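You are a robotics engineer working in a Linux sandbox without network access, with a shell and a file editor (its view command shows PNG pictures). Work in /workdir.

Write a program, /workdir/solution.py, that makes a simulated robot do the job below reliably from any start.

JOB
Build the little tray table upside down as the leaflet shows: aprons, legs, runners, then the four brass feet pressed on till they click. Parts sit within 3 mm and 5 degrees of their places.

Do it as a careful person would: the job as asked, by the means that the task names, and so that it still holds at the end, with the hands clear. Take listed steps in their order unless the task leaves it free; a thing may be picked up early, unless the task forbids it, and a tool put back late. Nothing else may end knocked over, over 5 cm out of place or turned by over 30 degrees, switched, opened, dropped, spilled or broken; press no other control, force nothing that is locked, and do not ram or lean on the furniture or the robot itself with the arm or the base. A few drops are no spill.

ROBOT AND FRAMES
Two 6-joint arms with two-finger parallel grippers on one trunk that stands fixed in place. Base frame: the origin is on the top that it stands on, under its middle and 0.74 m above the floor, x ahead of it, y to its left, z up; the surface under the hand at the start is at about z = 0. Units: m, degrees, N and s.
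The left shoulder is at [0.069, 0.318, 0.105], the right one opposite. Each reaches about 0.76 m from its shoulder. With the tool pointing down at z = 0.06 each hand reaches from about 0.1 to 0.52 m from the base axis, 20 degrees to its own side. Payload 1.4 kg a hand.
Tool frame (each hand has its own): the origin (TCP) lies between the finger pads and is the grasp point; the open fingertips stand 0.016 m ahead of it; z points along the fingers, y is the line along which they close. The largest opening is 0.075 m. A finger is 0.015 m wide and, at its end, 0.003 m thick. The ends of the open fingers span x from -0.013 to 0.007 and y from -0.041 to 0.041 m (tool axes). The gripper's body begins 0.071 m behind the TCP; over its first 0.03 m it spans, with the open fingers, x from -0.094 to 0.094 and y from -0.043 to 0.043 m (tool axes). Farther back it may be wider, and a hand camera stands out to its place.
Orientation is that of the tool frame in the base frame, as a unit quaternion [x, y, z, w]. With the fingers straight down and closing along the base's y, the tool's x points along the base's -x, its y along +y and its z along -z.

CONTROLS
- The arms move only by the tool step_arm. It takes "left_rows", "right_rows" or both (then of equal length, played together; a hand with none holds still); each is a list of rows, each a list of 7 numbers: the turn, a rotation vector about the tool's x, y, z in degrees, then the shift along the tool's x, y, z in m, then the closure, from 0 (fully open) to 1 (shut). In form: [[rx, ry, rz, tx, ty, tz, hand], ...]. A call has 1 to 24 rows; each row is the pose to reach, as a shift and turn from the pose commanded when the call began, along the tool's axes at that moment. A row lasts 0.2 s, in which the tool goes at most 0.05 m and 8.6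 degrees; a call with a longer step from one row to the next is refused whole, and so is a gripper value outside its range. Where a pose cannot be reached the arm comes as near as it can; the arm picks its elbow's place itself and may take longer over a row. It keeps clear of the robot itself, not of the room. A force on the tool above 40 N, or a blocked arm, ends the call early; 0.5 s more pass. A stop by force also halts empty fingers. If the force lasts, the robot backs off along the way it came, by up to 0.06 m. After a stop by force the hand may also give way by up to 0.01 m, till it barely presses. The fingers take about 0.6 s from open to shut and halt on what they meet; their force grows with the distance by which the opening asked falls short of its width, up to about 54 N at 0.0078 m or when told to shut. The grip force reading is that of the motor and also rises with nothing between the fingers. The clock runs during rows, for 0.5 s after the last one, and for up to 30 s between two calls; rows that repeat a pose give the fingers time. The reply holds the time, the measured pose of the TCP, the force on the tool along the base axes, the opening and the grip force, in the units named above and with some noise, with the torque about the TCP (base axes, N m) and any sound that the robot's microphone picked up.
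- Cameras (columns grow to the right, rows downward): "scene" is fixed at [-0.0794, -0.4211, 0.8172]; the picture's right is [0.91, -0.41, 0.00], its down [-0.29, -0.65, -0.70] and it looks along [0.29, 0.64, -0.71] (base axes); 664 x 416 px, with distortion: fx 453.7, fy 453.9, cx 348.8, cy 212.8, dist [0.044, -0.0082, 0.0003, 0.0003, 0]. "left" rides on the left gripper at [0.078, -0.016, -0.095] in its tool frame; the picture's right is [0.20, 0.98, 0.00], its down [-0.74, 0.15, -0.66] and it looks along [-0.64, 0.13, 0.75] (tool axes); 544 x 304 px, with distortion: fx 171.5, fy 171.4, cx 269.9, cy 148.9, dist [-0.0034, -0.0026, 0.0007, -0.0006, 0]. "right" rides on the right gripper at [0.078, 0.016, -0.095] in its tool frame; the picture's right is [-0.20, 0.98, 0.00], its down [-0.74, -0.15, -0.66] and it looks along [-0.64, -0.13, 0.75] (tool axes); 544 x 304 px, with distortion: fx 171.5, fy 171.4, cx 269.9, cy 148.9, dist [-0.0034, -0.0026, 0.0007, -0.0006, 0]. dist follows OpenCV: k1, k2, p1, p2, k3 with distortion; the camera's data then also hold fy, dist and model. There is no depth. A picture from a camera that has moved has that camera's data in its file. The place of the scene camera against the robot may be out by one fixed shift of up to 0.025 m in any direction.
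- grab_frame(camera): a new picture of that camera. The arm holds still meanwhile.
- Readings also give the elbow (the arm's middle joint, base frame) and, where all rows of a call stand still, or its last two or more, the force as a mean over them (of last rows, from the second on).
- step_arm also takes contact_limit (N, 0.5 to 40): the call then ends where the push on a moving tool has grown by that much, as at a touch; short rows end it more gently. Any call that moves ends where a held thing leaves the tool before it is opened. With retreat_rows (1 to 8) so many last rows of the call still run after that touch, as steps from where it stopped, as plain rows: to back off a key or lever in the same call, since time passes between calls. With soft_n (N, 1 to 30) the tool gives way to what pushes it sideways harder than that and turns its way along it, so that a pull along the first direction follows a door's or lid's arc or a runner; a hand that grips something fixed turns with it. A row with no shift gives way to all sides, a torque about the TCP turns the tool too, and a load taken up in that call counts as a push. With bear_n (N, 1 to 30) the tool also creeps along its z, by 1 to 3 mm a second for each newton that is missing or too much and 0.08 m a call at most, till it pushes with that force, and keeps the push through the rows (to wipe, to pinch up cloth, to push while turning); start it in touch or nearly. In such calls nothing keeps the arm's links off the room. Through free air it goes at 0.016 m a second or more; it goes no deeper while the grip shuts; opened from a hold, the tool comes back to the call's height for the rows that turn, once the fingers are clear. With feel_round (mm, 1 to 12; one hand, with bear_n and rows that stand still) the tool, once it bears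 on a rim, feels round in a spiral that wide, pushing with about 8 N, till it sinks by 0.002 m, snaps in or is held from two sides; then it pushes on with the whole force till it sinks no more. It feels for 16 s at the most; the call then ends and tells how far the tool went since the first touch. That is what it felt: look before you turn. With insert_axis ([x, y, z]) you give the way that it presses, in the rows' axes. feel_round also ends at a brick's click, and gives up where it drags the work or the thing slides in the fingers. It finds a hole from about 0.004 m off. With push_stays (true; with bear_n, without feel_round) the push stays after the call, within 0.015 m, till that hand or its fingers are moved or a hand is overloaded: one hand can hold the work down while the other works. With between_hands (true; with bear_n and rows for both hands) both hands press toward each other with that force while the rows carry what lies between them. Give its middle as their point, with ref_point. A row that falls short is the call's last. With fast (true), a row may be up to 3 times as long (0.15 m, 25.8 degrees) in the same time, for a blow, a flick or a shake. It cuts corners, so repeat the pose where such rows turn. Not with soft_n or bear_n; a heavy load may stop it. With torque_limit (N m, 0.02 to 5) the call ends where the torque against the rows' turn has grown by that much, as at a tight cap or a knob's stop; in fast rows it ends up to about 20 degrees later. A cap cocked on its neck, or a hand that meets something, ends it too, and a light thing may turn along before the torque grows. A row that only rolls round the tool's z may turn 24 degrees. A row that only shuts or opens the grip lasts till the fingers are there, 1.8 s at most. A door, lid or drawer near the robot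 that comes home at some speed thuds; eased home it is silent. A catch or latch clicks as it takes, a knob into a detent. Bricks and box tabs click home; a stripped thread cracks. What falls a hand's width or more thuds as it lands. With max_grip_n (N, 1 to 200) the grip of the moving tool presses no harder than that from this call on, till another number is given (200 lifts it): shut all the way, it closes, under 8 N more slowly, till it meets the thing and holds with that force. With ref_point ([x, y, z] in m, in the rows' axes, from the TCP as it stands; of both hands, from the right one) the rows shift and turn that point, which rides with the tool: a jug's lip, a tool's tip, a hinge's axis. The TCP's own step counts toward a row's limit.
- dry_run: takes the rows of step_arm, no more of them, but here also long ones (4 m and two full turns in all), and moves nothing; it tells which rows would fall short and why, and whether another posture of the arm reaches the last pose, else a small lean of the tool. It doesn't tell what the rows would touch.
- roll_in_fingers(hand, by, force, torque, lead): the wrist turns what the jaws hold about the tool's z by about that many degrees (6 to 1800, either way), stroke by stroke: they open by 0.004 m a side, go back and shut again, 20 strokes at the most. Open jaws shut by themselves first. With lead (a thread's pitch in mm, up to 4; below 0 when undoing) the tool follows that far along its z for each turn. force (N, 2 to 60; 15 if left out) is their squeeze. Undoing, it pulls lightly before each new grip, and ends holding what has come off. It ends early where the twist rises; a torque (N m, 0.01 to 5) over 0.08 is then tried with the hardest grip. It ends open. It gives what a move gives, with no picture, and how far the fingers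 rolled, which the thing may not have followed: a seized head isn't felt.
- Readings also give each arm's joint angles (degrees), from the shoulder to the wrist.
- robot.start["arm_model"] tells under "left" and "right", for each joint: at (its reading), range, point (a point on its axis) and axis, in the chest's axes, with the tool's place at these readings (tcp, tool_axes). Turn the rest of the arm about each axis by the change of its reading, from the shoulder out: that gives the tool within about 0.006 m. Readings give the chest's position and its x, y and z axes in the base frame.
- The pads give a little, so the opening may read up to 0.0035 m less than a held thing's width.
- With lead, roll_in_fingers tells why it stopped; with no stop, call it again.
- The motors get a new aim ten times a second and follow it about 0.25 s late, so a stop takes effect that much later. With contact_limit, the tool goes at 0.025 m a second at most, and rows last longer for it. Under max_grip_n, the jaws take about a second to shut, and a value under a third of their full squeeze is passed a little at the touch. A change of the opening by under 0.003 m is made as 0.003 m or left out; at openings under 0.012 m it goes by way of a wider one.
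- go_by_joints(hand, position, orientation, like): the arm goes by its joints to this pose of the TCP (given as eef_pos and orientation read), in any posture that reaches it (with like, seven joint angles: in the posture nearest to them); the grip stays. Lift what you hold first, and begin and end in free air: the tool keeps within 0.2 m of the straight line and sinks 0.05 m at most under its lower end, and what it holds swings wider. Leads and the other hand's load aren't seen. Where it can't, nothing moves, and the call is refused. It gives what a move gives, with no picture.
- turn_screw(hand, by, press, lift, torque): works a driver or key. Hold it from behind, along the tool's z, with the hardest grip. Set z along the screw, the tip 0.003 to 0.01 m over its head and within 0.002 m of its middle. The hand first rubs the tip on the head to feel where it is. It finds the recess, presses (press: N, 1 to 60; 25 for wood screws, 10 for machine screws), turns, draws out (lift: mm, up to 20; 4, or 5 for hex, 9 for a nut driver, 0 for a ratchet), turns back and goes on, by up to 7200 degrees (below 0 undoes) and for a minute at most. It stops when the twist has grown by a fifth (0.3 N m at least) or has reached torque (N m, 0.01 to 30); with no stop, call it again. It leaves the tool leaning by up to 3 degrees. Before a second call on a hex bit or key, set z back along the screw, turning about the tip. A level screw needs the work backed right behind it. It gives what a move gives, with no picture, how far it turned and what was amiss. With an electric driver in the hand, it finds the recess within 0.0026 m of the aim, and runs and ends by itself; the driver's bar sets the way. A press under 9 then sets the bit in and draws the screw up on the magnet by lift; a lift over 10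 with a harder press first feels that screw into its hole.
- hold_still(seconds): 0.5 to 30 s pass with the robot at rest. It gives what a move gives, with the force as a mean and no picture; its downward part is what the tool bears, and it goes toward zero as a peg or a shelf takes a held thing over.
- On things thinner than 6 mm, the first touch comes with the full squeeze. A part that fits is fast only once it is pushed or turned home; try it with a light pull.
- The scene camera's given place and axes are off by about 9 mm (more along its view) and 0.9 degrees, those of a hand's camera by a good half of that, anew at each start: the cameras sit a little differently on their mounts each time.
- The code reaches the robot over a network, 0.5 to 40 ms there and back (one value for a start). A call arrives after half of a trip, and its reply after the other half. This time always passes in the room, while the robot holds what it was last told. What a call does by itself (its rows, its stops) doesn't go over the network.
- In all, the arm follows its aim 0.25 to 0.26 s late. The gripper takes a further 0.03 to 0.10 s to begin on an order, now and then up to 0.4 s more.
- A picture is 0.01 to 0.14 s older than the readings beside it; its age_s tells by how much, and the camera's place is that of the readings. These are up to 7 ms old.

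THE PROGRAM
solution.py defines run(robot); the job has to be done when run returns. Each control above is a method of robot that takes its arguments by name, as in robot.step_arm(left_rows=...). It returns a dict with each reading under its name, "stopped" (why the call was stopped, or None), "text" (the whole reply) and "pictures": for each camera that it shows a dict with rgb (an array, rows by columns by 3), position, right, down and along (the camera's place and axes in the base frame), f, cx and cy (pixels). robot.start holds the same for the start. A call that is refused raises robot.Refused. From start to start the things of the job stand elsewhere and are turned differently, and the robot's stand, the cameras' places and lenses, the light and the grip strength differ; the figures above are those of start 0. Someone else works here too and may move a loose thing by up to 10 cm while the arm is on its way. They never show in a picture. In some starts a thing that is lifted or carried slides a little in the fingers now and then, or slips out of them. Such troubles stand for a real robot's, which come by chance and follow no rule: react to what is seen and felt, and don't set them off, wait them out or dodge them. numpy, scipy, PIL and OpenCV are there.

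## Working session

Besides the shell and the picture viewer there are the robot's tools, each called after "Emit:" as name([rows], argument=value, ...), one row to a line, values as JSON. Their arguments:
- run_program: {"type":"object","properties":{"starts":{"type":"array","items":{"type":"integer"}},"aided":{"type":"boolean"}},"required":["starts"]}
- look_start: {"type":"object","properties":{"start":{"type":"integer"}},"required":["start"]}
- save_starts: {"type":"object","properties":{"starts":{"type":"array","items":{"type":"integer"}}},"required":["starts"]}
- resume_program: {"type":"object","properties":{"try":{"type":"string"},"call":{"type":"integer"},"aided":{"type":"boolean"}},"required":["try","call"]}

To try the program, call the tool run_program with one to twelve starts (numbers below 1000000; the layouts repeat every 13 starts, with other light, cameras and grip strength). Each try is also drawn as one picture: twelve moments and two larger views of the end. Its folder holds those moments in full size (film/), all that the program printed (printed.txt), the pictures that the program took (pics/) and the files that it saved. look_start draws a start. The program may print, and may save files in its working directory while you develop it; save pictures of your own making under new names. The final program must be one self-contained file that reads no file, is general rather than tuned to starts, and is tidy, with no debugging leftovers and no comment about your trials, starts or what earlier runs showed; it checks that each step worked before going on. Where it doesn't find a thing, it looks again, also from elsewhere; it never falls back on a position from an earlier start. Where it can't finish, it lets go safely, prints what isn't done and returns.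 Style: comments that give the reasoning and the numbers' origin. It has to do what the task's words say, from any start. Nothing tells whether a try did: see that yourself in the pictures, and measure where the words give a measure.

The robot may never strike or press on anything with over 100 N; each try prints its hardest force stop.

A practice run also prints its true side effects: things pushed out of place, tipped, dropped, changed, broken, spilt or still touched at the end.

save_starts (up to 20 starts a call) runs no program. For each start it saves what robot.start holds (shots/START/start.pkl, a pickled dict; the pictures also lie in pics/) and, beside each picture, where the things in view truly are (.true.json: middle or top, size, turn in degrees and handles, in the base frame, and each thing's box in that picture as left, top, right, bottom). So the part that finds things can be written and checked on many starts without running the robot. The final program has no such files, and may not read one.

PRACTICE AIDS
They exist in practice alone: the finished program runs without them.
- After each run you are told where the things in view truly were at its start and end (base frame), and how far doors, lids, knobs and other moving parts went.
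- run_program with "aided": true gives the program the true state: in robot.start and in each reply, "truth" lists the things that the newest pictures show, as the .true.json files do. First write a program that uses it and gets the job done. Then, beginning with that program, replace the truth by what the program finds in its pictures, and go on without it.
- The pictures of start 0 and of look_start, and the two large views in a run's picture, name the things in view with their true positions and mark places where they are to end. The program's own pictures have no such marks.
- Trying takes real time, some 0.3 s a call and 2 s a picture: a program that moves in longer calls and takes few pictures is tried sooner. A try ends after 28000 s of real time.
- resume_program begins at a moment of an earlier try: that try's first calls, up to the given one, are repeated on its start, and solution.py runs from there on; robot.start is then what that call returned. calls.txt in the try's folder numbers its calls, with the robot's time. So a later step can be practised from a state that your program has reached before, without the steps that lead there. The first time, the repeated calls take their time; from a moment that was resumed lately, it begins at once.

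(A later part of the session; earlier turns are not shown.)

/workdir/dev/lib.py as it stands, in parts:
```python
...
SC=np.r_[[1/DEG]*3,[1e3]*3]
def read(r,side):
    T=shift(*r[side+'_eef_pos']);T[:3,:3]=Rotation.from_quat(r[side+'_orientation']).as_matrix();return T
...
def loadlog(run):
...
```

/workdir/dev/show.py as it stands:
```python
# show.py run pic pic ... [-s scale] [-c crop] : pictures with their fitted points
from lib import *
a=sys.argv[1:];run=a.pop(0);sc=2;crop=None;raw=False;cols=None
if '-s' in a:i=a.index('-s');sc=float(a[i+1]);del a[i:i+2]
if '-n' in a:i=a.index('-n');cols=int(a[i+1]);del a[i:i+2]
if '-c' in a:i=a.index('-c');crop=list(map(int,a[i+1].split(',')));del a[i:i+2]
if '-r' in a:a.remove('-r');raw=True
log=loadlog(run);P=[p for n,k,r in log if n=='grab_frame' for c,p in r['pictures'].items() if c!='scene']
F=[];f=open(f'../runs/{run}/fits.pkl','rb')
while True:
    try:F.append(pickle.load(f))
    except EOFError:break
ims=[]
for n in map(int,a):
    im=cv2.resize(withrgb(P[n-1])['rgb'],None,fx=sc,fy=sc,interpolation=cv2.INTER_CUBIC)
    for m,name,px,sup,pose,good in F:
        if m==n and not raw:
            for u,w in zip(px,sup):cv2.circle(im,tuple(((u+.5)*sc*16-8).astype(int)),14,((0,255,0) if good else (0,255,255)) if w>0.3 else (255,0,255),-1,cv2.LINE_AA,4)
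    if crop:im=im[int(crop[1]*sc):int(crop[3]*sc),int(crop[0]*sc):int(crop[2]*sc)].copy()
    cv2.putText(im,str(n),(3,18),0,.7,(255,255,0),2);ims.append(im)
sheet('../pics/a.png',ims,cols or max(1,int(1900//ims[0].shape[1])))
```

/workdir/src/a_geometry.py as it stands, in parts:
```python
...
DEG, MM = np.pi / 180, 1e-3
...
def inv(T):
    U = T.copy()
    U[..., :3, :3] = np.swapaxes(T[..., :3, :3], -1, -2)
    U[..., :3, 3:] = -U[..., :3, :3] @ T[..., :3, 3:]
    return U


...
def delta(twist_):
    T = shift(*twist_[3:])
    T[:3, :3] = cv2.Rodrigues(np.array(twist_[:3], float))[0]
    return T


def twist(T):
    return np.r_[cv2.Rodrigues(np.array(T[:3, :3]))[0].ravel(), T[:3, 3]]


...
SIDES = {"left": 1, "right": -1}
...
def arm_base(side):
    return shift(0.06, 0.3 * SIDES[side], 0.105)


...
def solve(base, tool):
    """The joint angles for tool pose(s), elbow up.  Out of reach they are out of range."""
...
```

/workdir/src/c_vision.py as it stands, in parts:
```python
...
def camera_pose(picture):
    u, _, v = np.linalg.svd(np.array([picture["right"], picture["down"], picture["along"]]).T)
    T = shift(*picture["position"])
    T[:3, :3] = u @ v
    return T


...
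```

```bash
cd /workdir/runs && grep -n "MOVE foot" 013_start13/log.txt | head -1; awk '/MOVE foot/{p=1} p' 013_start13/log.txt | cut -c1-200 | head -75; grep -h "press" 013_start22/log.txt | cut -c1-220
```

```text
323: 327  540.5 MOVE foot left [0.2578 0.6306 0.005 ] [-0.082  0.066  0.119] True 1.26 [  -5.24   -3.02 -119.91   -0.7    -1.21  -18.96]
 327  540.5 MOVE foot left [0.2578 0.6306 0.005 ] [-0.082  0.066  0.119] True 1.26 [  -5.24   -3.02 -119.91   -0.7    -1.21  -18.96]
      pic 109 left w30.0
        fit foot  43 q0.72 s1.0   [ 0.   0.   0.1 -0.6  0.4  0. ]
      pic 110 left w30.0
        fit foot  44 q0.80 s0.7   [-0.  -0.  -0.   0.4 -0.2 -0.1]
      pic 111 left w30.0
        fit foot  44 q0.78 s1.0   [ 0.  -0.  -0.   0.4  0.2  0.1]
      pic 112 left w16.6
        fit foot held 17 q0.89 s0.7   [-0.  -0.   0.   0.  -0.2 -0.1]
      pic 113 left w16.6
        fit top  88 q0.90 s2.0   [ 0.  -0.  -0.1  1.1  0.1  0.1]
        fit foot held 17 q0.77 s0.2   [-0.  0. -0.  0. -0.  0.]
 343  575.1 read [-0.11 -0.11  0.04  0.65  0.19 10.78] [-0.0876  0.0807  0.1945 -0.1281 -0.0212  0.1341]
      pic 114 left w16.6
        fit top  89 q0.91 s0.8   [ 0.   0.   0.1 -0.3  0.2  0. ]
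        fit foot held 16 q0.89 s0.7 MOVED  [ 2.2  1.3  0.  -0.4  0.6 -1. ]
 344  575.1 seen [1.95 0.99 0.05 1.07 0.84 9.95] 1.37
 345  578.3 lowered 0 [-0.05  0.    0.12 -0.32  0.49  3.85]
 346  580.9 down [ 0.6084  0.4333 -0.0937 -0.4042  0.6544  0.0705]
      pic 115 left w16.6
        fit top  89 q0.91 s0.6   [ 0.   0.   0.  -0.   0.2  0. ]
 347  580.9 seen [ 0.47  0.38 -0.   -0.33  0.86  0.11]
 348  581.9 press [ 0.88  0.6   0.01 -1.09  0.58 -0.26] [3.8, -0.4, 5.8] False []
 349  583.0 press [ 1.36  0.91  0.02 -0.86  1.14 -0.94] [2.1, 0.4, 9.4] False []
 350  584.2 press [ 1.96  1.43  0.04 -0.93  0.84 -1.4 ] [0.6, 0.4, 12.2] False []
 351  585.5 press [ 2.52  1.8  -0.06 -0.65  0.62 -2.68] [1.4, -0.3, 17.9] False []
 352  586.9 press [ 3.75  2.59 -0.04 -1.45  1.47 -3.13] [-0.3, 0.3, 21.7] False []
      pic 116 left w29.6
        fit top  29 q0.87 s1.4   [ 0.1 -0.   0.1 -0.   0.6  0.1]
        fit foot  24 q0.73 s1.7   [-0.4 -0.4  0.1 -0.7 -1.4  1.5]
 357  592.2 released [  3.81   1.25 -30.02 -83.3   67.05 117.29]
 357  592.2 MOVE foot left [0.3246 0.5595 0.005 ] [-0.082 -0.066  0.119] True 1.26 [  0.    -5.     0.     1.39   0.   -18.96]
      pic 117 left w29.6
        fit foot  43 q0.82 s1.0   [-0.  -0.   0.   0.5 -0.2  0. ]
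      pic 118 left w29.6
        fit foot  44 q0.74 s0.7   [ 0.   0.  -0.1 -0.4 -0.2 -0.1]
      pic 119 left w29.6
        fit foot  44 q0.73 s0.8   [ 0.   0.  -0.1 -0.4 -0.3 -0.1]
      pic 120 left w16.9
        fit foot held 17 q0.89 s0.6   [ 0.   0.   0.  -0.1  0.1 -0.1]
      pic 121 left w16.9
        fit top  113 q0.73 s1.6   [ 0.  -0.  -0.1  0.8  0.1  0.1]
        fit foot held 18 q0.69 s0.9 MOVED  [ 0.  -2.1  0.   1.4  0.1 -2. ]
 372  617.5 read [-0.04  0.14 -0.18  0.62 -0.42 12.2 ] [-0.1447  0.2608 -0.2237  0.1008 -0.028  -0.0374]
      pic 122 left w16.9
        fit top  127 q0.73 s1.3   [ 0.   0.   0.1 -0.5  0.2 -0.1]
        fit foot held 18 q0.57 s0.5   [ 0.  -0.4  0.   0.5  0.  -0.5]
 373  617.5 seen [-0.06  0.17 -0.26  0.58 -0.94 12.21] 1.16
 374  620.9 lowered 0 [0.   0.15 0.03 0.83 0.55 4.55]
 375  623.4 down [ 0.04 -0.42 -0.19  1.86 -0.11 -0.93]
      pic 123 left w16.9
        fit top  124 q0.73 s1.1   [ 0.   0.   0.1 -0.1  0.3 -0. ]
 376  623.4 seen [ 0.04 -0.44 -0.18  1.63 -0.04 -0.79]
 377  624.5 press [ 0.05 -0.62 -0.22  1.94 -0.21 -1.11] [-0.1, 1.1, 6.1] False []
 378  625.6 press [ 0.2  -1.4  -0.21  1.81  0.31 -1.58] [-0.4, -0.2, 11.6] False []
 379  626.8 press [ 0.23 -1.96 -0.2   2.06  0.42 -2.76] [-0.4, -1.2, 17.4] False []
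 380  628.1 press [ 0.36 -2.3  -0.19  0.78  0.15 -5.34] [-0.1, -0.4, 24.4] False []
 381  629.5 press [ 0.42 -3.54 -0.17  3.22  0.2  -7.99] [-0.1, -1.0, 30.5] False []
      pic 124 left w29.9
        fit top  108 q0.63 s1.9   [-0.  -0.  -0.2  0.9 -0.5 -0.1]
 386  635.0 released [  3.11  -2.44  89.8  -82.2  -62.78 111.  ]
 386  635.0 MOVE foot left [0.3194 0.4404 0.005 ] [ 0.082 -0.066  0.119] True 1.32 [ -3.27  -4.26 -74.95   0.36  -1.35 -18.96]
      pic 125 left w29.9
        fit top  119 q0.90 s2.2   [ 0.1  0.   0.1 -0.8  0.6 -0.2]
        fit foot  43 q0.73 s0.9   [-0.  -0.   0.   0.4 -0.1 -0. ]
      pic 126 left w29.9
        fit top  87 q0.91 s1.2   [ 0.1  0.  -0.1  0.1  0.3  0. ]
        fit foot  44 q0.83 s0.3   [ 0.   0.   0.  -0.1 -0.  -0. ]
      pic 127 left w29.9
        fit top  46 q0.87 s0.7   [ 0.   0.  -0.   0.1  0.1  0. ]
        fit foot  44 q0.61 s0.8   [ 0.   0.   0.  -0.2  0.   0.1]
      pic 128 left w16.6
        fit top  106 q0.91 s1.2   [-0.  -0.   0.   0.  -0.2  0. ]
        fit foot held 17 q0.94 s0.4   [ 0.   0.  -0.   0.  -0.1 -0.1]
      pic 129 left w16.6
 356  595.8 press [-1.22 -0.08 -0.07  0.51 -1.32 -0.05] [1.6, 0.4, 5.7] False []
 357  596.9 press [-1.97  0.05 -0.06 -0.06 -1.46 -0.48] [0.6, -1.0, 8.6] False []
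 358  598.0 press [-2.4  -0.08 -0.16  0.34 -2.23 -1.7 ] [1.1, -0.1, 13.3] False []
 359  599.4 press [-3.34 -0.12 -0.15  0.84 -1.94 -2.07] [0.7, 0.4, 20.7] False []
 360  600.7 press [-4.66 -0.04 -0.14  0.55 -2.89 -3.9 ] [0.2, 1.0, 25.1] False []
 386  641.1 press [-0.5  -0.79  0.06  0.21 -0.71  0.81] [1.3, -0.4, 6.4] False []
 387  642.3 press [-1.11 -1.3   0.09  0.57 -1.08  0.11] [0.0, 0.1, 10.6] False []
 388  643.4 press [-1.44 -1.63  0.11  0.7  -1.03 -0.82] [1.5, -0.5, 14.8] False []
 389  644.8 press [-2.29 -2.42  0.14  1.18 -1.55 -1.36] [0.5, -0.6, 21.7] False []
 390  646.1 press [-3.33 -3.33 -0.04  2.39 -3.59 -4.16] [-1.2, -0.1, 24.8] False []
 416  689.5 press [-1.24 -1.   -0.23  1.45 -1.26  0.38] [-0.8, 0.4, 9.9] False []
 417  690.6 press [-2.12 -1.73 -0.27  3.2  -4.14 -0.2 ] [-0.1, -0.1, 13.3] False []
 418  691.8 press [-1.99 -1.76 -0.49  1.69 -2.25 -2.5 ] [-1.1, 0.9, 18.0] False []
 419  693.1 press [-2.48 -2.35 -0.5   2.27 -2.4  -4.19] [-1.5, 2.6, 27.0] False []
 420  694.4 press [-3.5  -3.38 -0.76  4.58 -3.22 -5.1 ] [-2.8, 3.4, 34.1] False []
 446  737.0 press [ 1.31 -0.83 -0.23  0.88  1.24  0.74] [-1.0, 0.2, 9.8] False []
 447  738.2 press [ 1.83 -1.31  0.15  2.64  2.77 -0.87] [-1.2, -0.7, 11.7] False []
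 448  739.3 press [ 2.27 -1.6   0.19  2.67  1.82 -1.6 ] [-1.1, 0.5, 19.9] False []
 449  740.7 press [ 3.46 -2.46  0.28  3.45  3.93 -3.69] [-2.0, -1.9, 29.6] False []
 450  742.0 press [ 4.5  -3.29  0.36  5.07  5.21 -4.19] [-3.9, -1.9, 37.1] False []
```

```bash
cd /workdir/runs && awk '/MOVE leg/{p=1} p' 013_start18/log.txt | cut -c1-160 | head -70; echo; awk '/MOVE foot/{p=1} p' 013_start19/log.txt | cut -c1-160 | head -60; cat 013_start14/log.txt | head
```

```text
 152  239.4 MOVE leg left [0.3751 0.3403 0.005 ] [-0.082  0.066  0.011] True 0.06092089198330567 [  0.    5.    0.   -0.    0.  -73.5]
      pic 55 left w30.2
        fit top  216 q0.83 s3.2   [-0.2 -0.  -0.3  0.9 -2.1  0.2]
        fit leg  132 q0.54 s0.6   [-0.   0.   0.   0.3 -0.1  0. ]
      pic 56 left w30.2
        fit top  157 q0.84 s1.3   [-0.  -0.   0.   0.2 -0.1  0.2]
        fit leg  138 q0.55 s1.1   [-0.   0.   0.1  0.3  0.2  0.1]
      pic 57 left w30.2
        fit top  75 q0.91 s0.5   [-0.   0.   0.1 -0.1  0.1  0. ]
        fit leg  135 q0.48 s0.9   [ 0.  -0.   0.1  0.3  0.   0. ]
      pic 58 left w17.6
        fit top  101 q0.91 s1.7   [-0.1 -0.  -0.1  0.6 -0.7  0.2]
        fit leg held 74 q0.81 s1.9 MOVED  [ 0.7 -0.8  2.9  1.6  1.1 -0.7]
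      pic 59 left w17.6
        fit top  166 q0.74 s1.3   [-0.   0.1  0.1 -0.6 -0.1 -0.1]
        fit leg held 75 q0.58 s0.6   [-0.   0.  -0.3 -0.1 -0.1  0. ]
 167  266.8 read [ 0.    0.1   0.12 -0.15 -0.29 34.36] [ 0.0494  0.0374  0.1289 -0.1862 -0.0954  0.0678]
      pic 60 left w17.6
        fit top  155 q0.73 s1.3   [ 0.   0.   0.1 -0.5  0.4 -0.1]
        fit leg held 75 q0.49 s0.5   [-0.  -0.1 -0.2  0.  -0.1  0.2]
 168  266.8 seen [-0.03 -0.04  0.08  0.14  0.7  34.46] 0.73
 169  270.0 lowered 0 [-0.18 -0.12  0.38  0.81 -0.59 28.07]
 170  273.9 down [-0.34  0.37  0.48 -0.18  0.6   4.33]
      pic 61 left w17.6
        fit top  62 q0.56 s1.2   [ 0.  -0.  -0.1  0.4  0.  -0. ]
        fit leg held 46 q0.69 s0.6   [-0.  -0.1  0.   0.1 -0.1  0.1]
 171  273.9 seen [-0.5   0.23  0.69  1.48  0.97  4.45]
 172  277.5 read [ 0.4   0.25  0.43 -0.75  0.36  8.38] [ 0.0699  0.3188  0.09   -0.0776 -0.2821  0.3653]
      pic 62 left w17.6
        fit top  63 q0.52 s0.5  BAD [ 0.   0.   0.  -0.2  0.1 -0. ]
        fit leg held 52 q0.72 s0.5   [ 0.  -0.2  0.1  0.1 -0.   0.1]
 173  277.5 seen [ 0.23  0.17  0.53 -0.11  0.93  8.42] 1.05
 174  280.7 lowered 1 [ 0.07  0.57  0.45 -2.07  0.5   5.47]
      pic 63 left w17.6
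        fit top  60 q0.53 s0.7  BAD [ 0.  -0.  -0.   0.2 -0.1 -0. ]
        fit leg held 49 q0.70 s0.6   [-0.  -0.1  0.1  0.1 -0.1  0.1]
 175  280.7 seen [-0.09  0.4   0.59 -1.33  1.06  5.57]
 176  284.3 read [ 0.15  0.32  0.44 -1.39  0.61  9.39] [-0.0182 -0.0522  0.2752 -0.1603 -0.3338  0.4654]
      pic 64 left w17.6
        fit top  81 q0.62 s1.3   [-0.   0.   0.  -0.6  0.1 -0. ]
        fit leg held 62 q0.56 s0.5   [-0.  -0.1 -0.1  0.1 -0.1  0.1]
 177  284.3 seen [ 0.04  0.25  0.45 -1.09  0.97  9.57] 1.59
 178  287.7 read [ 0.39  0.27  0.47 -1.44  0.49  8.77] [-0.0495  0.2715  0.0567 -0.0202 -0.3043  0.5223]
      pic 65 left w17.6
        fit top  60 q0.53 s0.4  BAD [ 0.   0.  -0.  -0.   0.1 -0. ]
        fit leg held 62 q0.57 s0.5   [-0.  -0.2 -0.   0.1 -0.1  0.2]
 179  287.7 seen [ 0.19  0.2   0.43 -0.57  0.89  8.8 ] 1.17
 180  290.9 lowered 2 [-0.02  0.52  0.42 -1.66  0.14  5.87]
      pic 66 left w17.6
        fit top  60 q0.52 s0.5  BAD [ 0.   0.  -0.  -0.   0.1 -0. ]
        fit leg held 49 q0.69 s0.5   [-0.  -0.1 -0.   0.1 -0.1  0.1]
 181  290.9 seen [-0.13  0.52  0.48 -0.96  0.76  6.28]
 182  294.6 read [ 0.38  0.26  0.32 -1.59  0.33  9.17] [-0.0855  0.3191 -0.0901  0.0783 -0.2934  0.4114]
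      pic 67 left w17.6
        fit top  60 q0.50 s0.3  BAD [ 0.   0.  -0.  -0.1  0.  -0. ]
        fit leg held 62 q0.55 s0.5   [-0.  -0.1 -0.   0.1 -0.1  0.1]
 183  294.6 seen [ 0.27  0.15  0.39 -0.92  0.93  9.17] 1.42
 184  297.8 lowered 3 [ 0.05  0.42  0.26 -2.1   0.49  6.08]
      pic 68 left w17.6
        fit top  60 q0.53 s1.2  BAD [ 0.  -0.  -0.   0.3  0.2 -0. ]
        fit leg held 49 q0.69 s0.5   [-0.  -0.1 -0.   0.1 -0.1  0.1]
 185  297.8 seen [-0.13  0.36  0.37 -1.79  0.82  5.82]
 186  301.4 read [ 0.29  0.18  0.25 -1.05  0.59  8.85] [-0.0552  0.1836  0.1095 -0.0578 -0.2052  0.3111]
      pic 69 left w17.6
        fit top  60 q0.55 s1.0  BAD [ 0.  -0.  -0.   0.2  0.3 -0. ]
        fit leg held 62 q0.54 s0.6   [-0.  -0.2  0.   0.1 -0.1  0.1]
 187  301.4 seen [ 0.11  0.11  0.28 -0.46  0.56  8.87] 0.8
 188  304.7 lowered 4 [-0.1   0.43  0.52 -0.03 -0.02  5.46]
      pic 70 left w17.6
        fit top  59 q0.55 s1.5   [ 0.1  0.   0.1 -0.3  0.6 -0. ]

 332  544.1 MOVE foot right [ 0.3759 -0.0176  0.005 ] [-0.082 -0.066  0.119] True 1.13 [  7.85   7.85 -89.75  -0.     2.78 -19.3 ]
      pic 112 right w29.9
        fit top  85 q0.74 s2.9   [ 0.1 -0.   0.1 -0.1  1.8  0.4]
        fit foot  42 q0.61 s0.6   [-0.  -0.   0.   0.1  0.4  0. ]
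      pic 113 right w29.9
        fit top  74 q0.71 s1.2   [ 0.  -0.   0.   0.1  0.4  0.2]
        fit foot  42 q0.65 s0.5   [-0.  -0.   0.   0.2  0.1  0.1]
      pic 114 right w29.9
        fit top  49 q0.75 s0.5   [ 0.   0.  -0.1  0.   0.2  0. ]
        fit foot  42 q0.61 s1.2   [ 0.  -0.  -0.   0.1 -0.4 -0.1]
      pic 115 right w16.7
        fit top  79 q0.73 s2.3   [ 0.1 -0.  -0.   0.1  0.9  0.3]
        fit foot held 17 q0.87 s1.1   [ 0.   0.  -0.  -0.1  0.4  0.1]
      pic 116 right w16.7
        fit top  107 q0.89 s2.0   [ 0.   0.  -0.2 -0.5  0.9  0. ]
        fit foot held 17 q0.75 s0.6   [ 0.   0.  -0.  -0.   0.1  0. ]
 351  589.6 read [ 0.04 -0.17  0.02  0.22  0.61 11.56] [-0.1074  0.1068 -0.0208  0.1044 -0.0082  0.1268]
      pic 117 right w16.7
        fit top  107 q0.90 s0.9   [-0.   0.  -0.  -0.3  0.1  0. ]
        fit foot held 18 q0.67 s0.2   [ 0. -0.  0.  0.  0.  0.]
 352  589.6 seen [ 0.29 -0.14 -0.11 -0.84  1.51 11.87] 1.75
 353  593.1 read [-0.02 -0.25  0.1   0.66  0.41 11.91] [-0.1     0.117  -0.095   0.2497  0.0638  0.2033]
      pic 118 right w16.7
        fit top  106 q0.89 s0.7   [-0.   0.   0.1 -0.  -0.2  0. ]
        fit foot held 18 q0.74 s0.3   [ 0. -0.  0.  0.  0.  0.]
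 354  593.1 seen [ 0.23 -0.24 -0.05 -0.46  1.28 12.2 ] 1.37
 355  596.3 lowered 0 [-1.03  0.48  0.02 -0.79 -2.54  8.93]
      pic 119 right w16.7
        fit top  110 q0.88 s1.7   [ 0.  -0.  -0.   0.   0.6 -0. ]
        fit foot held 19 q0.56 s0.2   [ 0.  0. -0. -0.  0.  0.]
 356  596.3 seen [-0.82  0.58 -0.02 -1.5  -2.62  9.29]
 357  599.7 read [-0.03 -0.23  0.05 -0.07  0.72 11.69] [-0.1903  0.2249 -0.1508  0.1828  0.0704  0.2476]
      pic 120 right w16.7
        fit top  110 q0.90 s0.8   [-0.   0.  -0.1 -0.2  0.2  0. ]
        fit foot held 19 q0.64 s0.2   [ 0. -0. -0.  0.  0.  0.]
 358  599.7 seen [ 0.31 -0.2  -0.06 -0.52  1.13 11.81] 1.26
 359  603.0 lowered 1 [-1.36  0.47 -0.16 -0.77 -3.24  8.96]
      pic 121 right w16.7
        fit top  107 q0.89 s1.0   [ 0.  -0.   0.  -0.   0.3 -0. ]
        fit foot held 19 q0.49 s0.1   [ 0.  0. -0. -0.  0.  0.]
 360  603.0 seen [-1.07  0.59 -0.24 -1.61 -2.75  9.34]
 361  606.4 read [ 0.14 -0.23  0.05  0.17  0.62 10.99] [-0.054   0.1882 -0.0045  0.0768 -0.1022  0.1057]
      pic 122 right w16.7
        fit top  105 q0.90 s0.9   [-0.   0.   0.  -0.1 -0.2  0.1]
        fit foot held 19 q0.72 s0.2   [ 0. -0.  0.  0.  0.  0.]
 362  606.4 seen [ 0.43 -0.27  0.02 -0.56  1.6  11.21] 1.7
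 363  609.8 read [ 0.02 -0.24 -0.    0.06  0.4  11.79] [-0.0886  0.2089 -0.1713  0.2124  0.022   0.0892]
      pic 123 right w16.7
        fit top  112 q0.89 s0.5   [-0.   0.  -0.  -0.1 -0.   0. ]
        fit foot held 19 q0.64 s0.2   [ 0. -0. -0. -0.  0.  0.]
 364  609.8 seen [ 0.27 -0.23 -0.04 -0.74  0.6  11.85] 0.97
 365  613.0 lowered 2 [-0.84  0.49  0.17 -0.31 -2.21  8.9 ]
      pic 124 right w16.7
        fit top  112 q0.87 s1.9   [ 0.  -0.  -0.1  0.   0.7 -0. ]
        fit foot held 19 q0.51 s0.1   [ 0.  0. -0. -0.  0.  0.]
 366  613.0 seen [-0.62  0.53  0.01 -1.01 -2.19  9.19]
 367  616.5 read [ 0.16 -0.23 -0.03  0.13  0.8  11.68] [-0.0777  0.183  -0.1626  0.2371 -0.1213  0.0528]
      pic 125 right w16.7
        fit top  106 q0.90 s0.9   [-0.   0.   0.  -0.1 -0.3  0. ]
        fit foot held 19 q0.74 s0.2   [ 0. -0.  0.  0.  0.  0.]
  48   65.3 surveyed ['patchwork cloth', 'apron tray', 'flat bamboo basket', 'leg tray', 'tray table leaflet'] 15
  48   65.3 MOVE long apron right [ 0.413 -0.174  0.005] [ 0.    -0.066  0.011] True 0.89 [  0.    0.  180.  -42.   -0.  -27.5]
      pic 21 right w15.6
        fit top  198 q0.87 s1.6   [-0.1 -0.   0.2  0.1 -1.8  0.1]
        fit long apron  107 q0.20 s1.0  BAD [-0.  -0.  -0.  -0.2 -0.5  0.1]
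Traceback (most recent call last):
  File "solution.py", line 1410, in run
    try:J.build()
        ~~~~~~~^^
  File "solution.py", line 1315, in build
```

```bash
cd /workdir/dev && cat > t.py <<'EOF'
from lib import *
for run in sys.argv[1:]:
    log=loadlog(run);print(run,list(log[5][2].keys()))
    for i,(n,k,r) in enumerate(log):
        odd=[t for t in r.get('text','').split('\n') if t and not t.startswith(('clock','left_','right_','chest','left joints','right joints','truth'))]
        if odd and n!='grab_frame':print(i,n,r.get('clock'),[o[:200] for o in odd],[x for x in r if x not in log[5][2]],r.get('left_ft_force'),r.get('right_ft_force'))
EOF
python t.py 013_start13 013_start22 013_start19| cut -c1-400; cat ../runs/013_start13/printed.txt | tail -5; tail -30 ../runs/013_start13/calls.txt | cut -c1-200
```

```text
013_start13 ['stopped', 'text', 'clock', 'left_eef_pos', 'left_orientation', 'left_ft_force', 'left_mean force', 'left_ft_torque', 'left_width', 'left_finger_force', 'left_joint angles', 'left_elbow', 'right_eef_pos', 'right_orientation', 'right_ft_force', 'right_mean force', 'right_ft_torque', 'right_width', 'right_finger_force', 'right_joint angles', 'right_elbow', "left joints allow a turn abou
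351 step_arm 585.5 ['heard: snap'] ['heard'] [1.4, -0.3, 17.9] [-0.6, -0.4, 0.2]
379 step_arm 626.8 ['heard: snap'] ['heard'] [-0.4, -1.2, 17.4] [-0.4, -0.5, 0.8]
407 step_arm 667.1 ['heard: snap'] ['heard'] [0.7, 0.4, 16.5] [0.1, 0.2, -0.4]
438 step_arm 716.1 ['heard: snap'] ['heard'] [-1.9, 1.2, 17.9] [-0.4, -0.1, -0.6]
013_start22 ['stopped', 'text', 'clock', 'left_eef_pos', 'left_orientation', 'left_ft_force', 'left_mean force', 'left_ft_torque', 'left_width', 'left_finger_force', 'left_joint angles', 'left_elbow', 'right_eef_pos', 'right_orientation', 'right_ft_force', 'right_mean force', 'right_ft_torque', 'right_width', 'right_finger_force', 'right_joint angles', 'right_elbow', "left joints allow a turn abou
101 dry_run None ['every row is in reach'] ['every row is in reach'] None None
257 dry_run None ['every row is in reach'] ['every row is in reach'] None None
358 step_arm 598.0 ['heard: snap'] ['heard'] [1.1, -0.1, 13.3] [0.8, 0.0, 0.7]
388 step_arm 643.4 ['heard: snap'] ['heard'] [1.5, -0.5, 14.8] [-0.7, 0.1, 0.0]
418 step_arm 691.8 ['heard: snap'] ['heard'] [-1.1, 0.9, 18.0] [0.2, -0.3, -0.2]
447 step_arm 738.2 ['heard: snap'] ['heard'] [-1.2, -0.7, 11.7] [0.2, -0.2, 0.1]
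013_start19 ['stopped', 'text', 'clock', 'left_eef_pos', 'left_orientation', 'left_ft_force', 'left_mean force', 'left_ft_torque', 'left_width', 'left_finger_force', 'left_joint angles', 'left_elbow', 'right_eef_pos', 'right_orientation', 'right_ft_force', 'right_mean force', 'right_ft_torque', 'right_width', 'right_finger_force', 'right_joint angles', 'right_elbow', "left joints allow a turn abou
123 dry_run None ["right hand would fall short: row 16 (row 16: the arm would meet the robot's body; short by 0.003 m and 1.0 degrees; no clear posture reaches the last pose from here; it does with the tool turned by [-"] ['right hand would fall short'] None None
124 dry_run None ["right hand would fall short: row 16 (row 16: the arm would meet the robot's body; short by 0.005 m and 1.0 degrees; no clear posture reaches the last pose from here; it does with the tool turned by [-"] ['right hand would fall short'] None None
125 dry_run None ['every row is in reach'] ['every row is in reach'] None None
207 dry_run None ['left hand would fall short: row 10 (row 10: joint 4 at its end (1 is at the shoulder); short by 0.031 m and 277.0 degrees; another posture of the arm reaches the last pose)'] ['left hand would fall short'] None None
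256 dry_run None ['every row is in reach'] ['every row is in reach'] None None
416 680.2 s step_arm
417 680.2 s grab_frame
418 684.9 s step_arm
419 684.9 s grab_frame
420 688.9 s step_arm
421 689.0 s grab_frame
422 692.4 s step_arm
423 693.3 s step_arm
424 694.9 s step_arm
425 696.0 s step_arm
426 696.0 s grab_frame
427 700.4 s step_arm
428 700.4 s grab_frame
429 704.2 s step_arm
430 704.2 s grab_frame
431 707.6 s step_arm
432 710.1 s step_arm
433 710.1 s grab_frame
434 711.1 s step_arm
435 712.3 s step_arm
436 713.4 s step_arm
437 714.8 s step_arm
438 716.1 s step_arm
439 717.0 s step_arm
440 718.0 s step_arm
441 719.3 s step_arm
442 721.5 s step_arm
443 721.5 s grab_frame
444 726.0 s step_arm
445 726.0 s grab_frame
```

View /workdir/runs/013_start13/film.png

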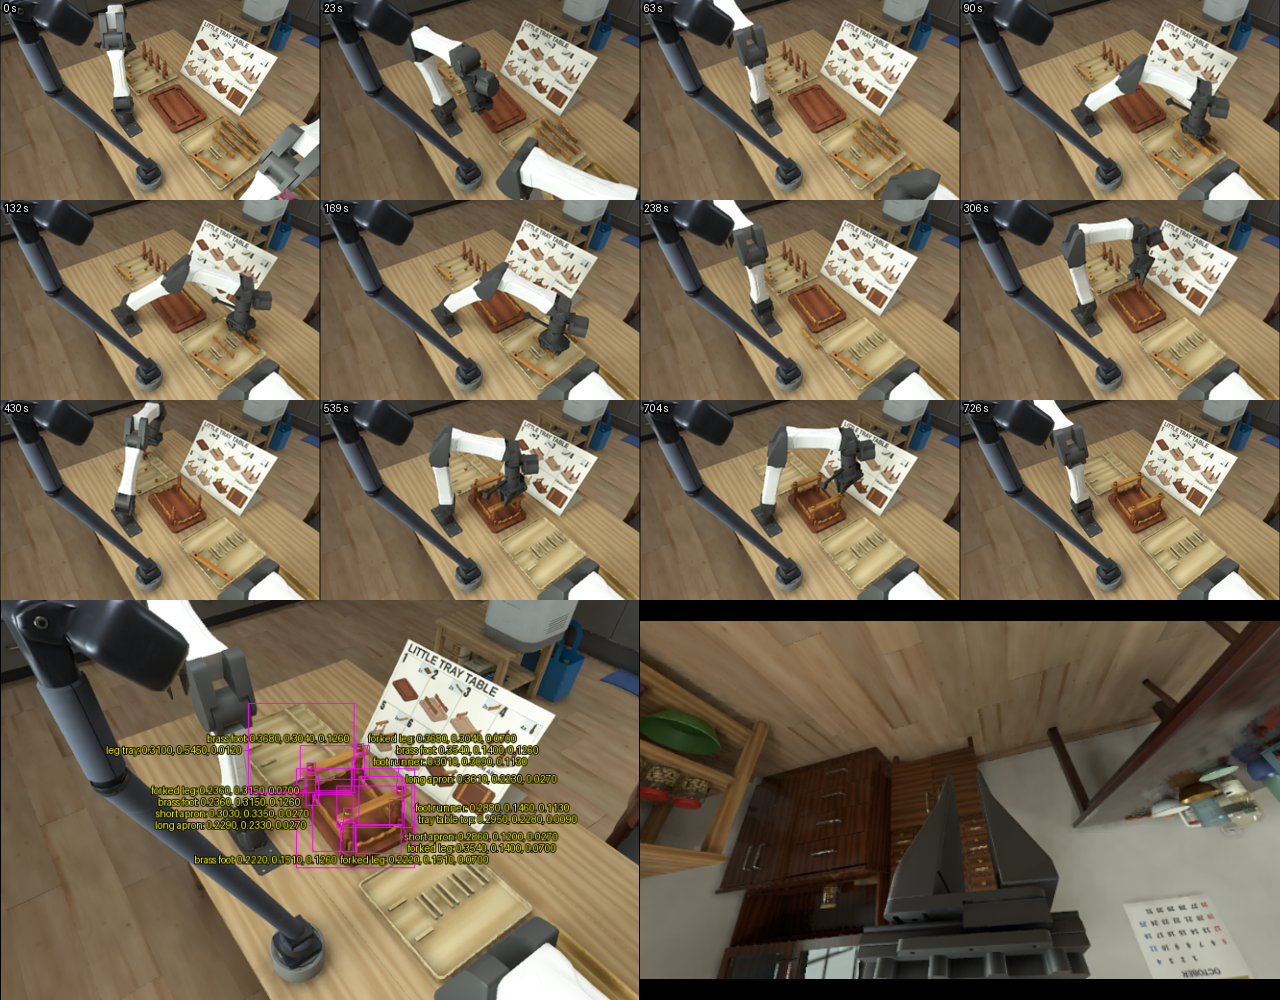

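```bash
cd /workdir/dev && cat > t.py <<'EOF'
from lib import *
for run in sys.argv[1:]:
    log=loadlog(run);st=log[0][2];print(run)
    M={s:inv(read(st,s))@camera_pose(st['pictures'][s]) for s in SIDES};E={s:[] for s in SIDES}
    for i,(n,k,r) in enumerate(log[1:]):
        if 'left_eef_pos' in r:last=r
        for s,p in r['pictures'].items():
            if s!='scene':E[s].append(twist(inv(read(last,s))@camera_pose(p)@inv(M[s]))*SC);keys=(n,list(r),list(p))
    for s in E:print(s,len(E[s]),np.median(E[s],0).round(2),np.std(E[s],0).round(2),(M[s][:3,3]*1e3).round(2),(twist(M[s])*SC)[:3].round(2))
print(keys,p,last['left_eef_pos'],last['left_orientation'],last['left_joint angles'])
EOF
python t.py 013_start13 013_start22 013_start19 013_start18 013_start15| cut -c1-1200
```

```text
013_start13
left 124 [ 0.05  0.05 -0.06  0.32 -0.39 -0.18] [0.05 0.06 0.05 0.4  0.29 0.19] [ 77.8  -15.55 -94.53] [-34.4  -27.99  74.81]
right 16 [ 0.02 -0.05 -0.05 -0.21  0.01 -0.21] [0.06 0.05 0.06 0.18 0.47 0.17] [ 77.62  16.18 -95.47] [-29.45 -36.25  96.95]
013_start22
left 138 [ 0.05  0.01 -0.01 -0.21  0.51 -0.09] [0.05 0.06 0.05 0.35 0.51 0.19] [ 78.21 -16.64 -94.61] [-34.43 -27.91  74.65]
right 10 [-0.   -0.04  0.09 -0.19 -0.24 -0.03] [0.06 0.09 0.07 0.37 0.42 0.15] [ 78.21  16.49 -95.98] [-29.55 -36.14  96.73]
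013_start19
left 24 [ 0.05 -0.01  0.01  0.2   0.55  0.07] [0.08 0.09 0.05 0.36 0.4  0.25] [ 77.47 -16.53 -94.62] [-34.36 -27.96  74.65]
right 107 [-0.1  -0.13  0.04 -0.01  0.65 -0.06] [0.09 0.08 0.05 0.56 0.38 0.25] [ 77.45  15.54 -96.16] [-29.28 -36.22  96.77]
013_start18
left 36 [ 0.13 -0.02 -0.02 -0.56  0.34 -0.09] [0.05 0.1  0.05 0.21 0.37 0.23] [ 78.53 -16.62 -94.73] [-34.46 -27.88  74.75]
right 36 [ 0.14 -0.12  0.06 -0.85  0.18  0.06] [0.05 0.08 0.05 0.37 0.28 0.15] [ 78.44  15.94 -95.93] [-29.58 -36.05  96.83]
013_start15
left 19 [-0.01 -0.02  0.05  0.15  0.67 -0.02] [0.05 0.05 0.06 0.39 0.47 0.25] [ 77.92 -16.72 -94.77] [-34.31 -27.95  74.71]
right 61 [-0.06 -0.02 -0.   -0.55  0.24  0.07] [0.05 0.04 0.04 0.37 0.41 0.16] [ 78.61  15.84 -96.1 ] [-29.43 -36.31  96.85]
('grab_frame', ['stopped', 'text', 'taken', 'truth', 'pictures'], ['position', 'right', 'down', 'along', 'f', 'cx', 'cy', 'fy', 'dist', 'model', 'age_s', 'file']) {'position': array([-0.0961, -0.0206,  1.0366]), 'right': array([-0.4257, -0.9049,  0.    ]), 'down': array([-0.835 ,  0.3928, -0.3853]), 'along': array([ 0.3487, -0.164 , -0.9228]), 'f': 543.8, 'cx': 348.8, 'cy': 212.8, 'fy': 544.1, 'dist': array([ 0.044 , -0.0082,  0.0003,  0.0003,  0.    ]), 'model': 'radial', 'age_s': 0.1, 'file': '/workdir/runs/013_start15/pics/260_scene.png'} [0.0597, 0.5797, 0.2519] [0.691, -0.69, -0.154, -0.152] [-90.0, -5.2, 0.0, 80.4, 79.7, 90.2, 0.0]
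```

```bash
cd /workdir/dev && cat > t.py <<'EOF'
from lib import *
for run in sys.argv[1:]:
    log=loadlog(run);st=log[0][2];E={s:[] for s in SIDES}
    M0={s:inv(read(st,s))@camera_pose(st['pictures'][s]) for s in SIDES}
    for i,(n,k,r) in enumerate(log[1:]):
        if 'left_eef_pos' in r:last=r;lk=k
        for s,p in r['pictures'].items():
            if s!='scene':E[s].append((inv(read(last,s))@camera_pose(p),i,len(lk.get(s+'_rows',[])),solve(arm_base(s),read(last,s))))
    for s in E:
        d=np.array([twist(e[0]@inv(M0[s])) for e in E[s]]);M=delta(np.median(d,0))@M0[s];print(run,s,(M[:3,3]*1e3).round(2),(twist(M)*SC)[:3].round(2))
        if run==sys.argv[1] and s=='right':
            for e in E[s][-32:]:print(e[1],e[2],(twist(e[0]@inv(M))*SC).round(2),(e[3]/DEG).round())
EOF
python t.py 013_start19 013_start13 013_start22 013_start18 013_start15| cut -c1-200
```

```text
013_start19 left [ 77.69 -15.87 -94.54] [-34.32 -28.01  74.64]
013_start19 right [ 77.64  16.09 -96.08] [-29.44 -36.25  96.83]
272 16 [ 0.06  0.05 -0.05  0.39 -0.4   0.13] [  2. -21. 124.  81.  -1.  14.]
275 17 [ 0.   -0.    0.02  0.59 -0.2   0.11] [  2. -21. 132.  73.  -1.  14.]
280 8 [ 0.    0.07  0.06 -0.21 -0.69  0.13] [-15. -23. 121.  84.   2. -19.]
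283 10 [ 0.08 -0.04  0.06 -0.61 -0.17 -0.13] [-70.   6. 102.  79.  -1.   2.]
285 20 [ 0.03 -0.05 -0.03 -0.43  0.06 -0.23] [-70.   8. 111.  68.  -2.   2.]
287 17 [-0.05 -0.09  0.   -0.37 -0.1  -0.14] [-70.  11. 116.  61.  -2.   2.]
291 3 [ 0.08  0.    0.01 -0.58 -0.01 -0.32] [-70.   8. 110.  70.  -2.   2.]
294 3 [ 0.11 -0.04  0.03  0.06  0.33 -0.26] [ -0.   1.  95.  82.  10. -89.]
296 16 [ 0.   -0.12  0.03 -0.12  0.1  -0.22] [ -0.   1. 100.  77.  10. -89.]
298 14 [ 0.11 -0.05  0.03 -0.12  0.12 -0.27] [  0.   1. 100.  77.  10. -89.]
301 14 [ 0.09 -0.04 -0.06 -0.48  0.04 -0.2 ] [  0.   1. 106.  72.  11. -89.]
306 8 [ 0.05  0.05 -0.   -0.27 -0.28  0.08] [  3.   6.  87.  84.   9. -42.]
337 10 [-0.13 -0.02 -0.02  0.92  0.77  0.11] [52. 32. 69. 77. -8. 87.]
339 20 [-0.12 -0.01 -0.03  0.98  0.83 -0.2 ] [52. 33. 79. 66. -8. 87.]
341 17 [-0.2  -0.08 -0.06  0.82  0.43  0.02] [53. 34. 83. 60. -9. 87.]
346 3 [-0.19  0.05 -0.02  0.74  0.58  0.4 ] [52. 33. 77. 69. -9. 87.]
349 15 [ 0.03 -0.09  0.01 -0.53  0.4  -0.27] [  10.    2.   93.   82.   11. -100.]
351 16 [ 0.04 -0.11 -0.01 -0.4   0.42 -0.35] [  10.    2.   98.   77.   11. -100.]
353 14 [ 0.07 -0.11  0.03 -0.39  0.36 -0.3 ] [  10.    2.   98.   77.   11. -100.]
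355 13 [ 0.   -0.1   0.01 -0.24  0.02 -0.26] [  10.    1.  100.   75.   12. -100.]
357 14 [ 0.03 -0.19  0.1  -0.26 -0.07 -0.16] [  10.    2.   98.   77.   11. -100.]
359 13 [-0.03 -0.18 -0.04 -0.3   0.06 -0.32] [  10.    1.  100.   75.   12. -100.]
361 14 [ 0.12 -0.13 -0.06 -0.37  0.1  -0.29] [  10.    2.   98.   77.   11. -100.]
363 14 [ 0.07 -0.11  0.01 -0.05  0.19 -0.03] [  10.    2.   98.   77.   11. -100.]
365 13 [ 0.04 -0.13  0.15 -0.43  0.05 -0.18] [  10.    1.  100.   75.   12. -100.]
367 14 [-0.06 -0.11 -0.06 -0.33  0.11 -0.23] [  10.    2.   98.   77.   11. -100.]
369 14 [ 0.09 -0.08  0.07 -0.39 -0.09 -0.45] [  10.    2.   98.   77.   11. -100.]
371 13 [ 0.03 -0.01 -0.   -0.16  0.25 -0.16] [  10.    1.  100.   75.   12. -100.]
373 14 [ 0.02 -0.1   0.01 -0.39 -0.13 -0.21] [  9.   2.  99.  76.  13. -99.]
375 13 [ 0.08 -0.01  0.01 -0.32  0.25 -0.02] [  9.   1. 100.  75.  14. -99.]
377 14 [ 0.01 -0.13 -0.01 -0.58  0.46  0.1 ] [  9.   1.  99.  76.  13. -99.]
379 13 [ 0.03 -0.07  0.   -0.16  0.14 -0.36] [  9.   1. 101.  74.  14. -99.]
013_start13 left [ 78.02 -15.94 -94.79] [-34.34 -27.96  74.75]
013_start13 right [ 77.52  16.17 -95.6 ] [-29.5  -36.29  96.89]
013_start22 left [ 77.99 -16.06 -94.73] [-34.38 -27.93  74.63]
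013_start22 right [ 78.06  16.37 -95.96] [-29.57 -36.2   96.81]
013_start18 left [ 78.   -16.11 -94.84] [-34.37 -27.96  74.68]
013_start18 right [ 77.77  16.42 -95.67] [-29.57 -36.27  96.81]
013_start15 left [ 78.12 -15.99 -94.76] [-34.32 -27.98  74.76]
013_start15 right [ 78.08  15.97 -96.03] [-29.49 -36.27  96.86]
```

```bash
cd /workdir/dev && python show.py 013_start18 57 58 59 61 -s 4 -c 200,60,340,250 -n 4 && cp ../pics/a.png ../pics/b.png && python show.py 013_start18 57 58 59 61 -s 4 -c 200,60,340,250 -n 4 -r && python -c "
import cv2,numpy as np
cv2.imwrite('../pics/a.png',cv2.resize(np.vstack([cv2.imread('../pics/b.png'),cv2.imread('../pics/a.png')]),None,fx=.8,fy=.8,interpolation=cv2.INTER_AREA))"; grep -h "leg held" ../runs/013_start*/log.txt | grep MOVED | cut -c1-100 | head -50
```

```text
        fit leg held 101 q0.80 s2.4 MOVED  [ 0.9 -0.6 -3.4 -0.3  1.5 -0.4]
        fit leg held 74 q0.81 s1.9 MOVED  [ 0.7 -0.8  2.9  1.6  1.1 -0.7]
```

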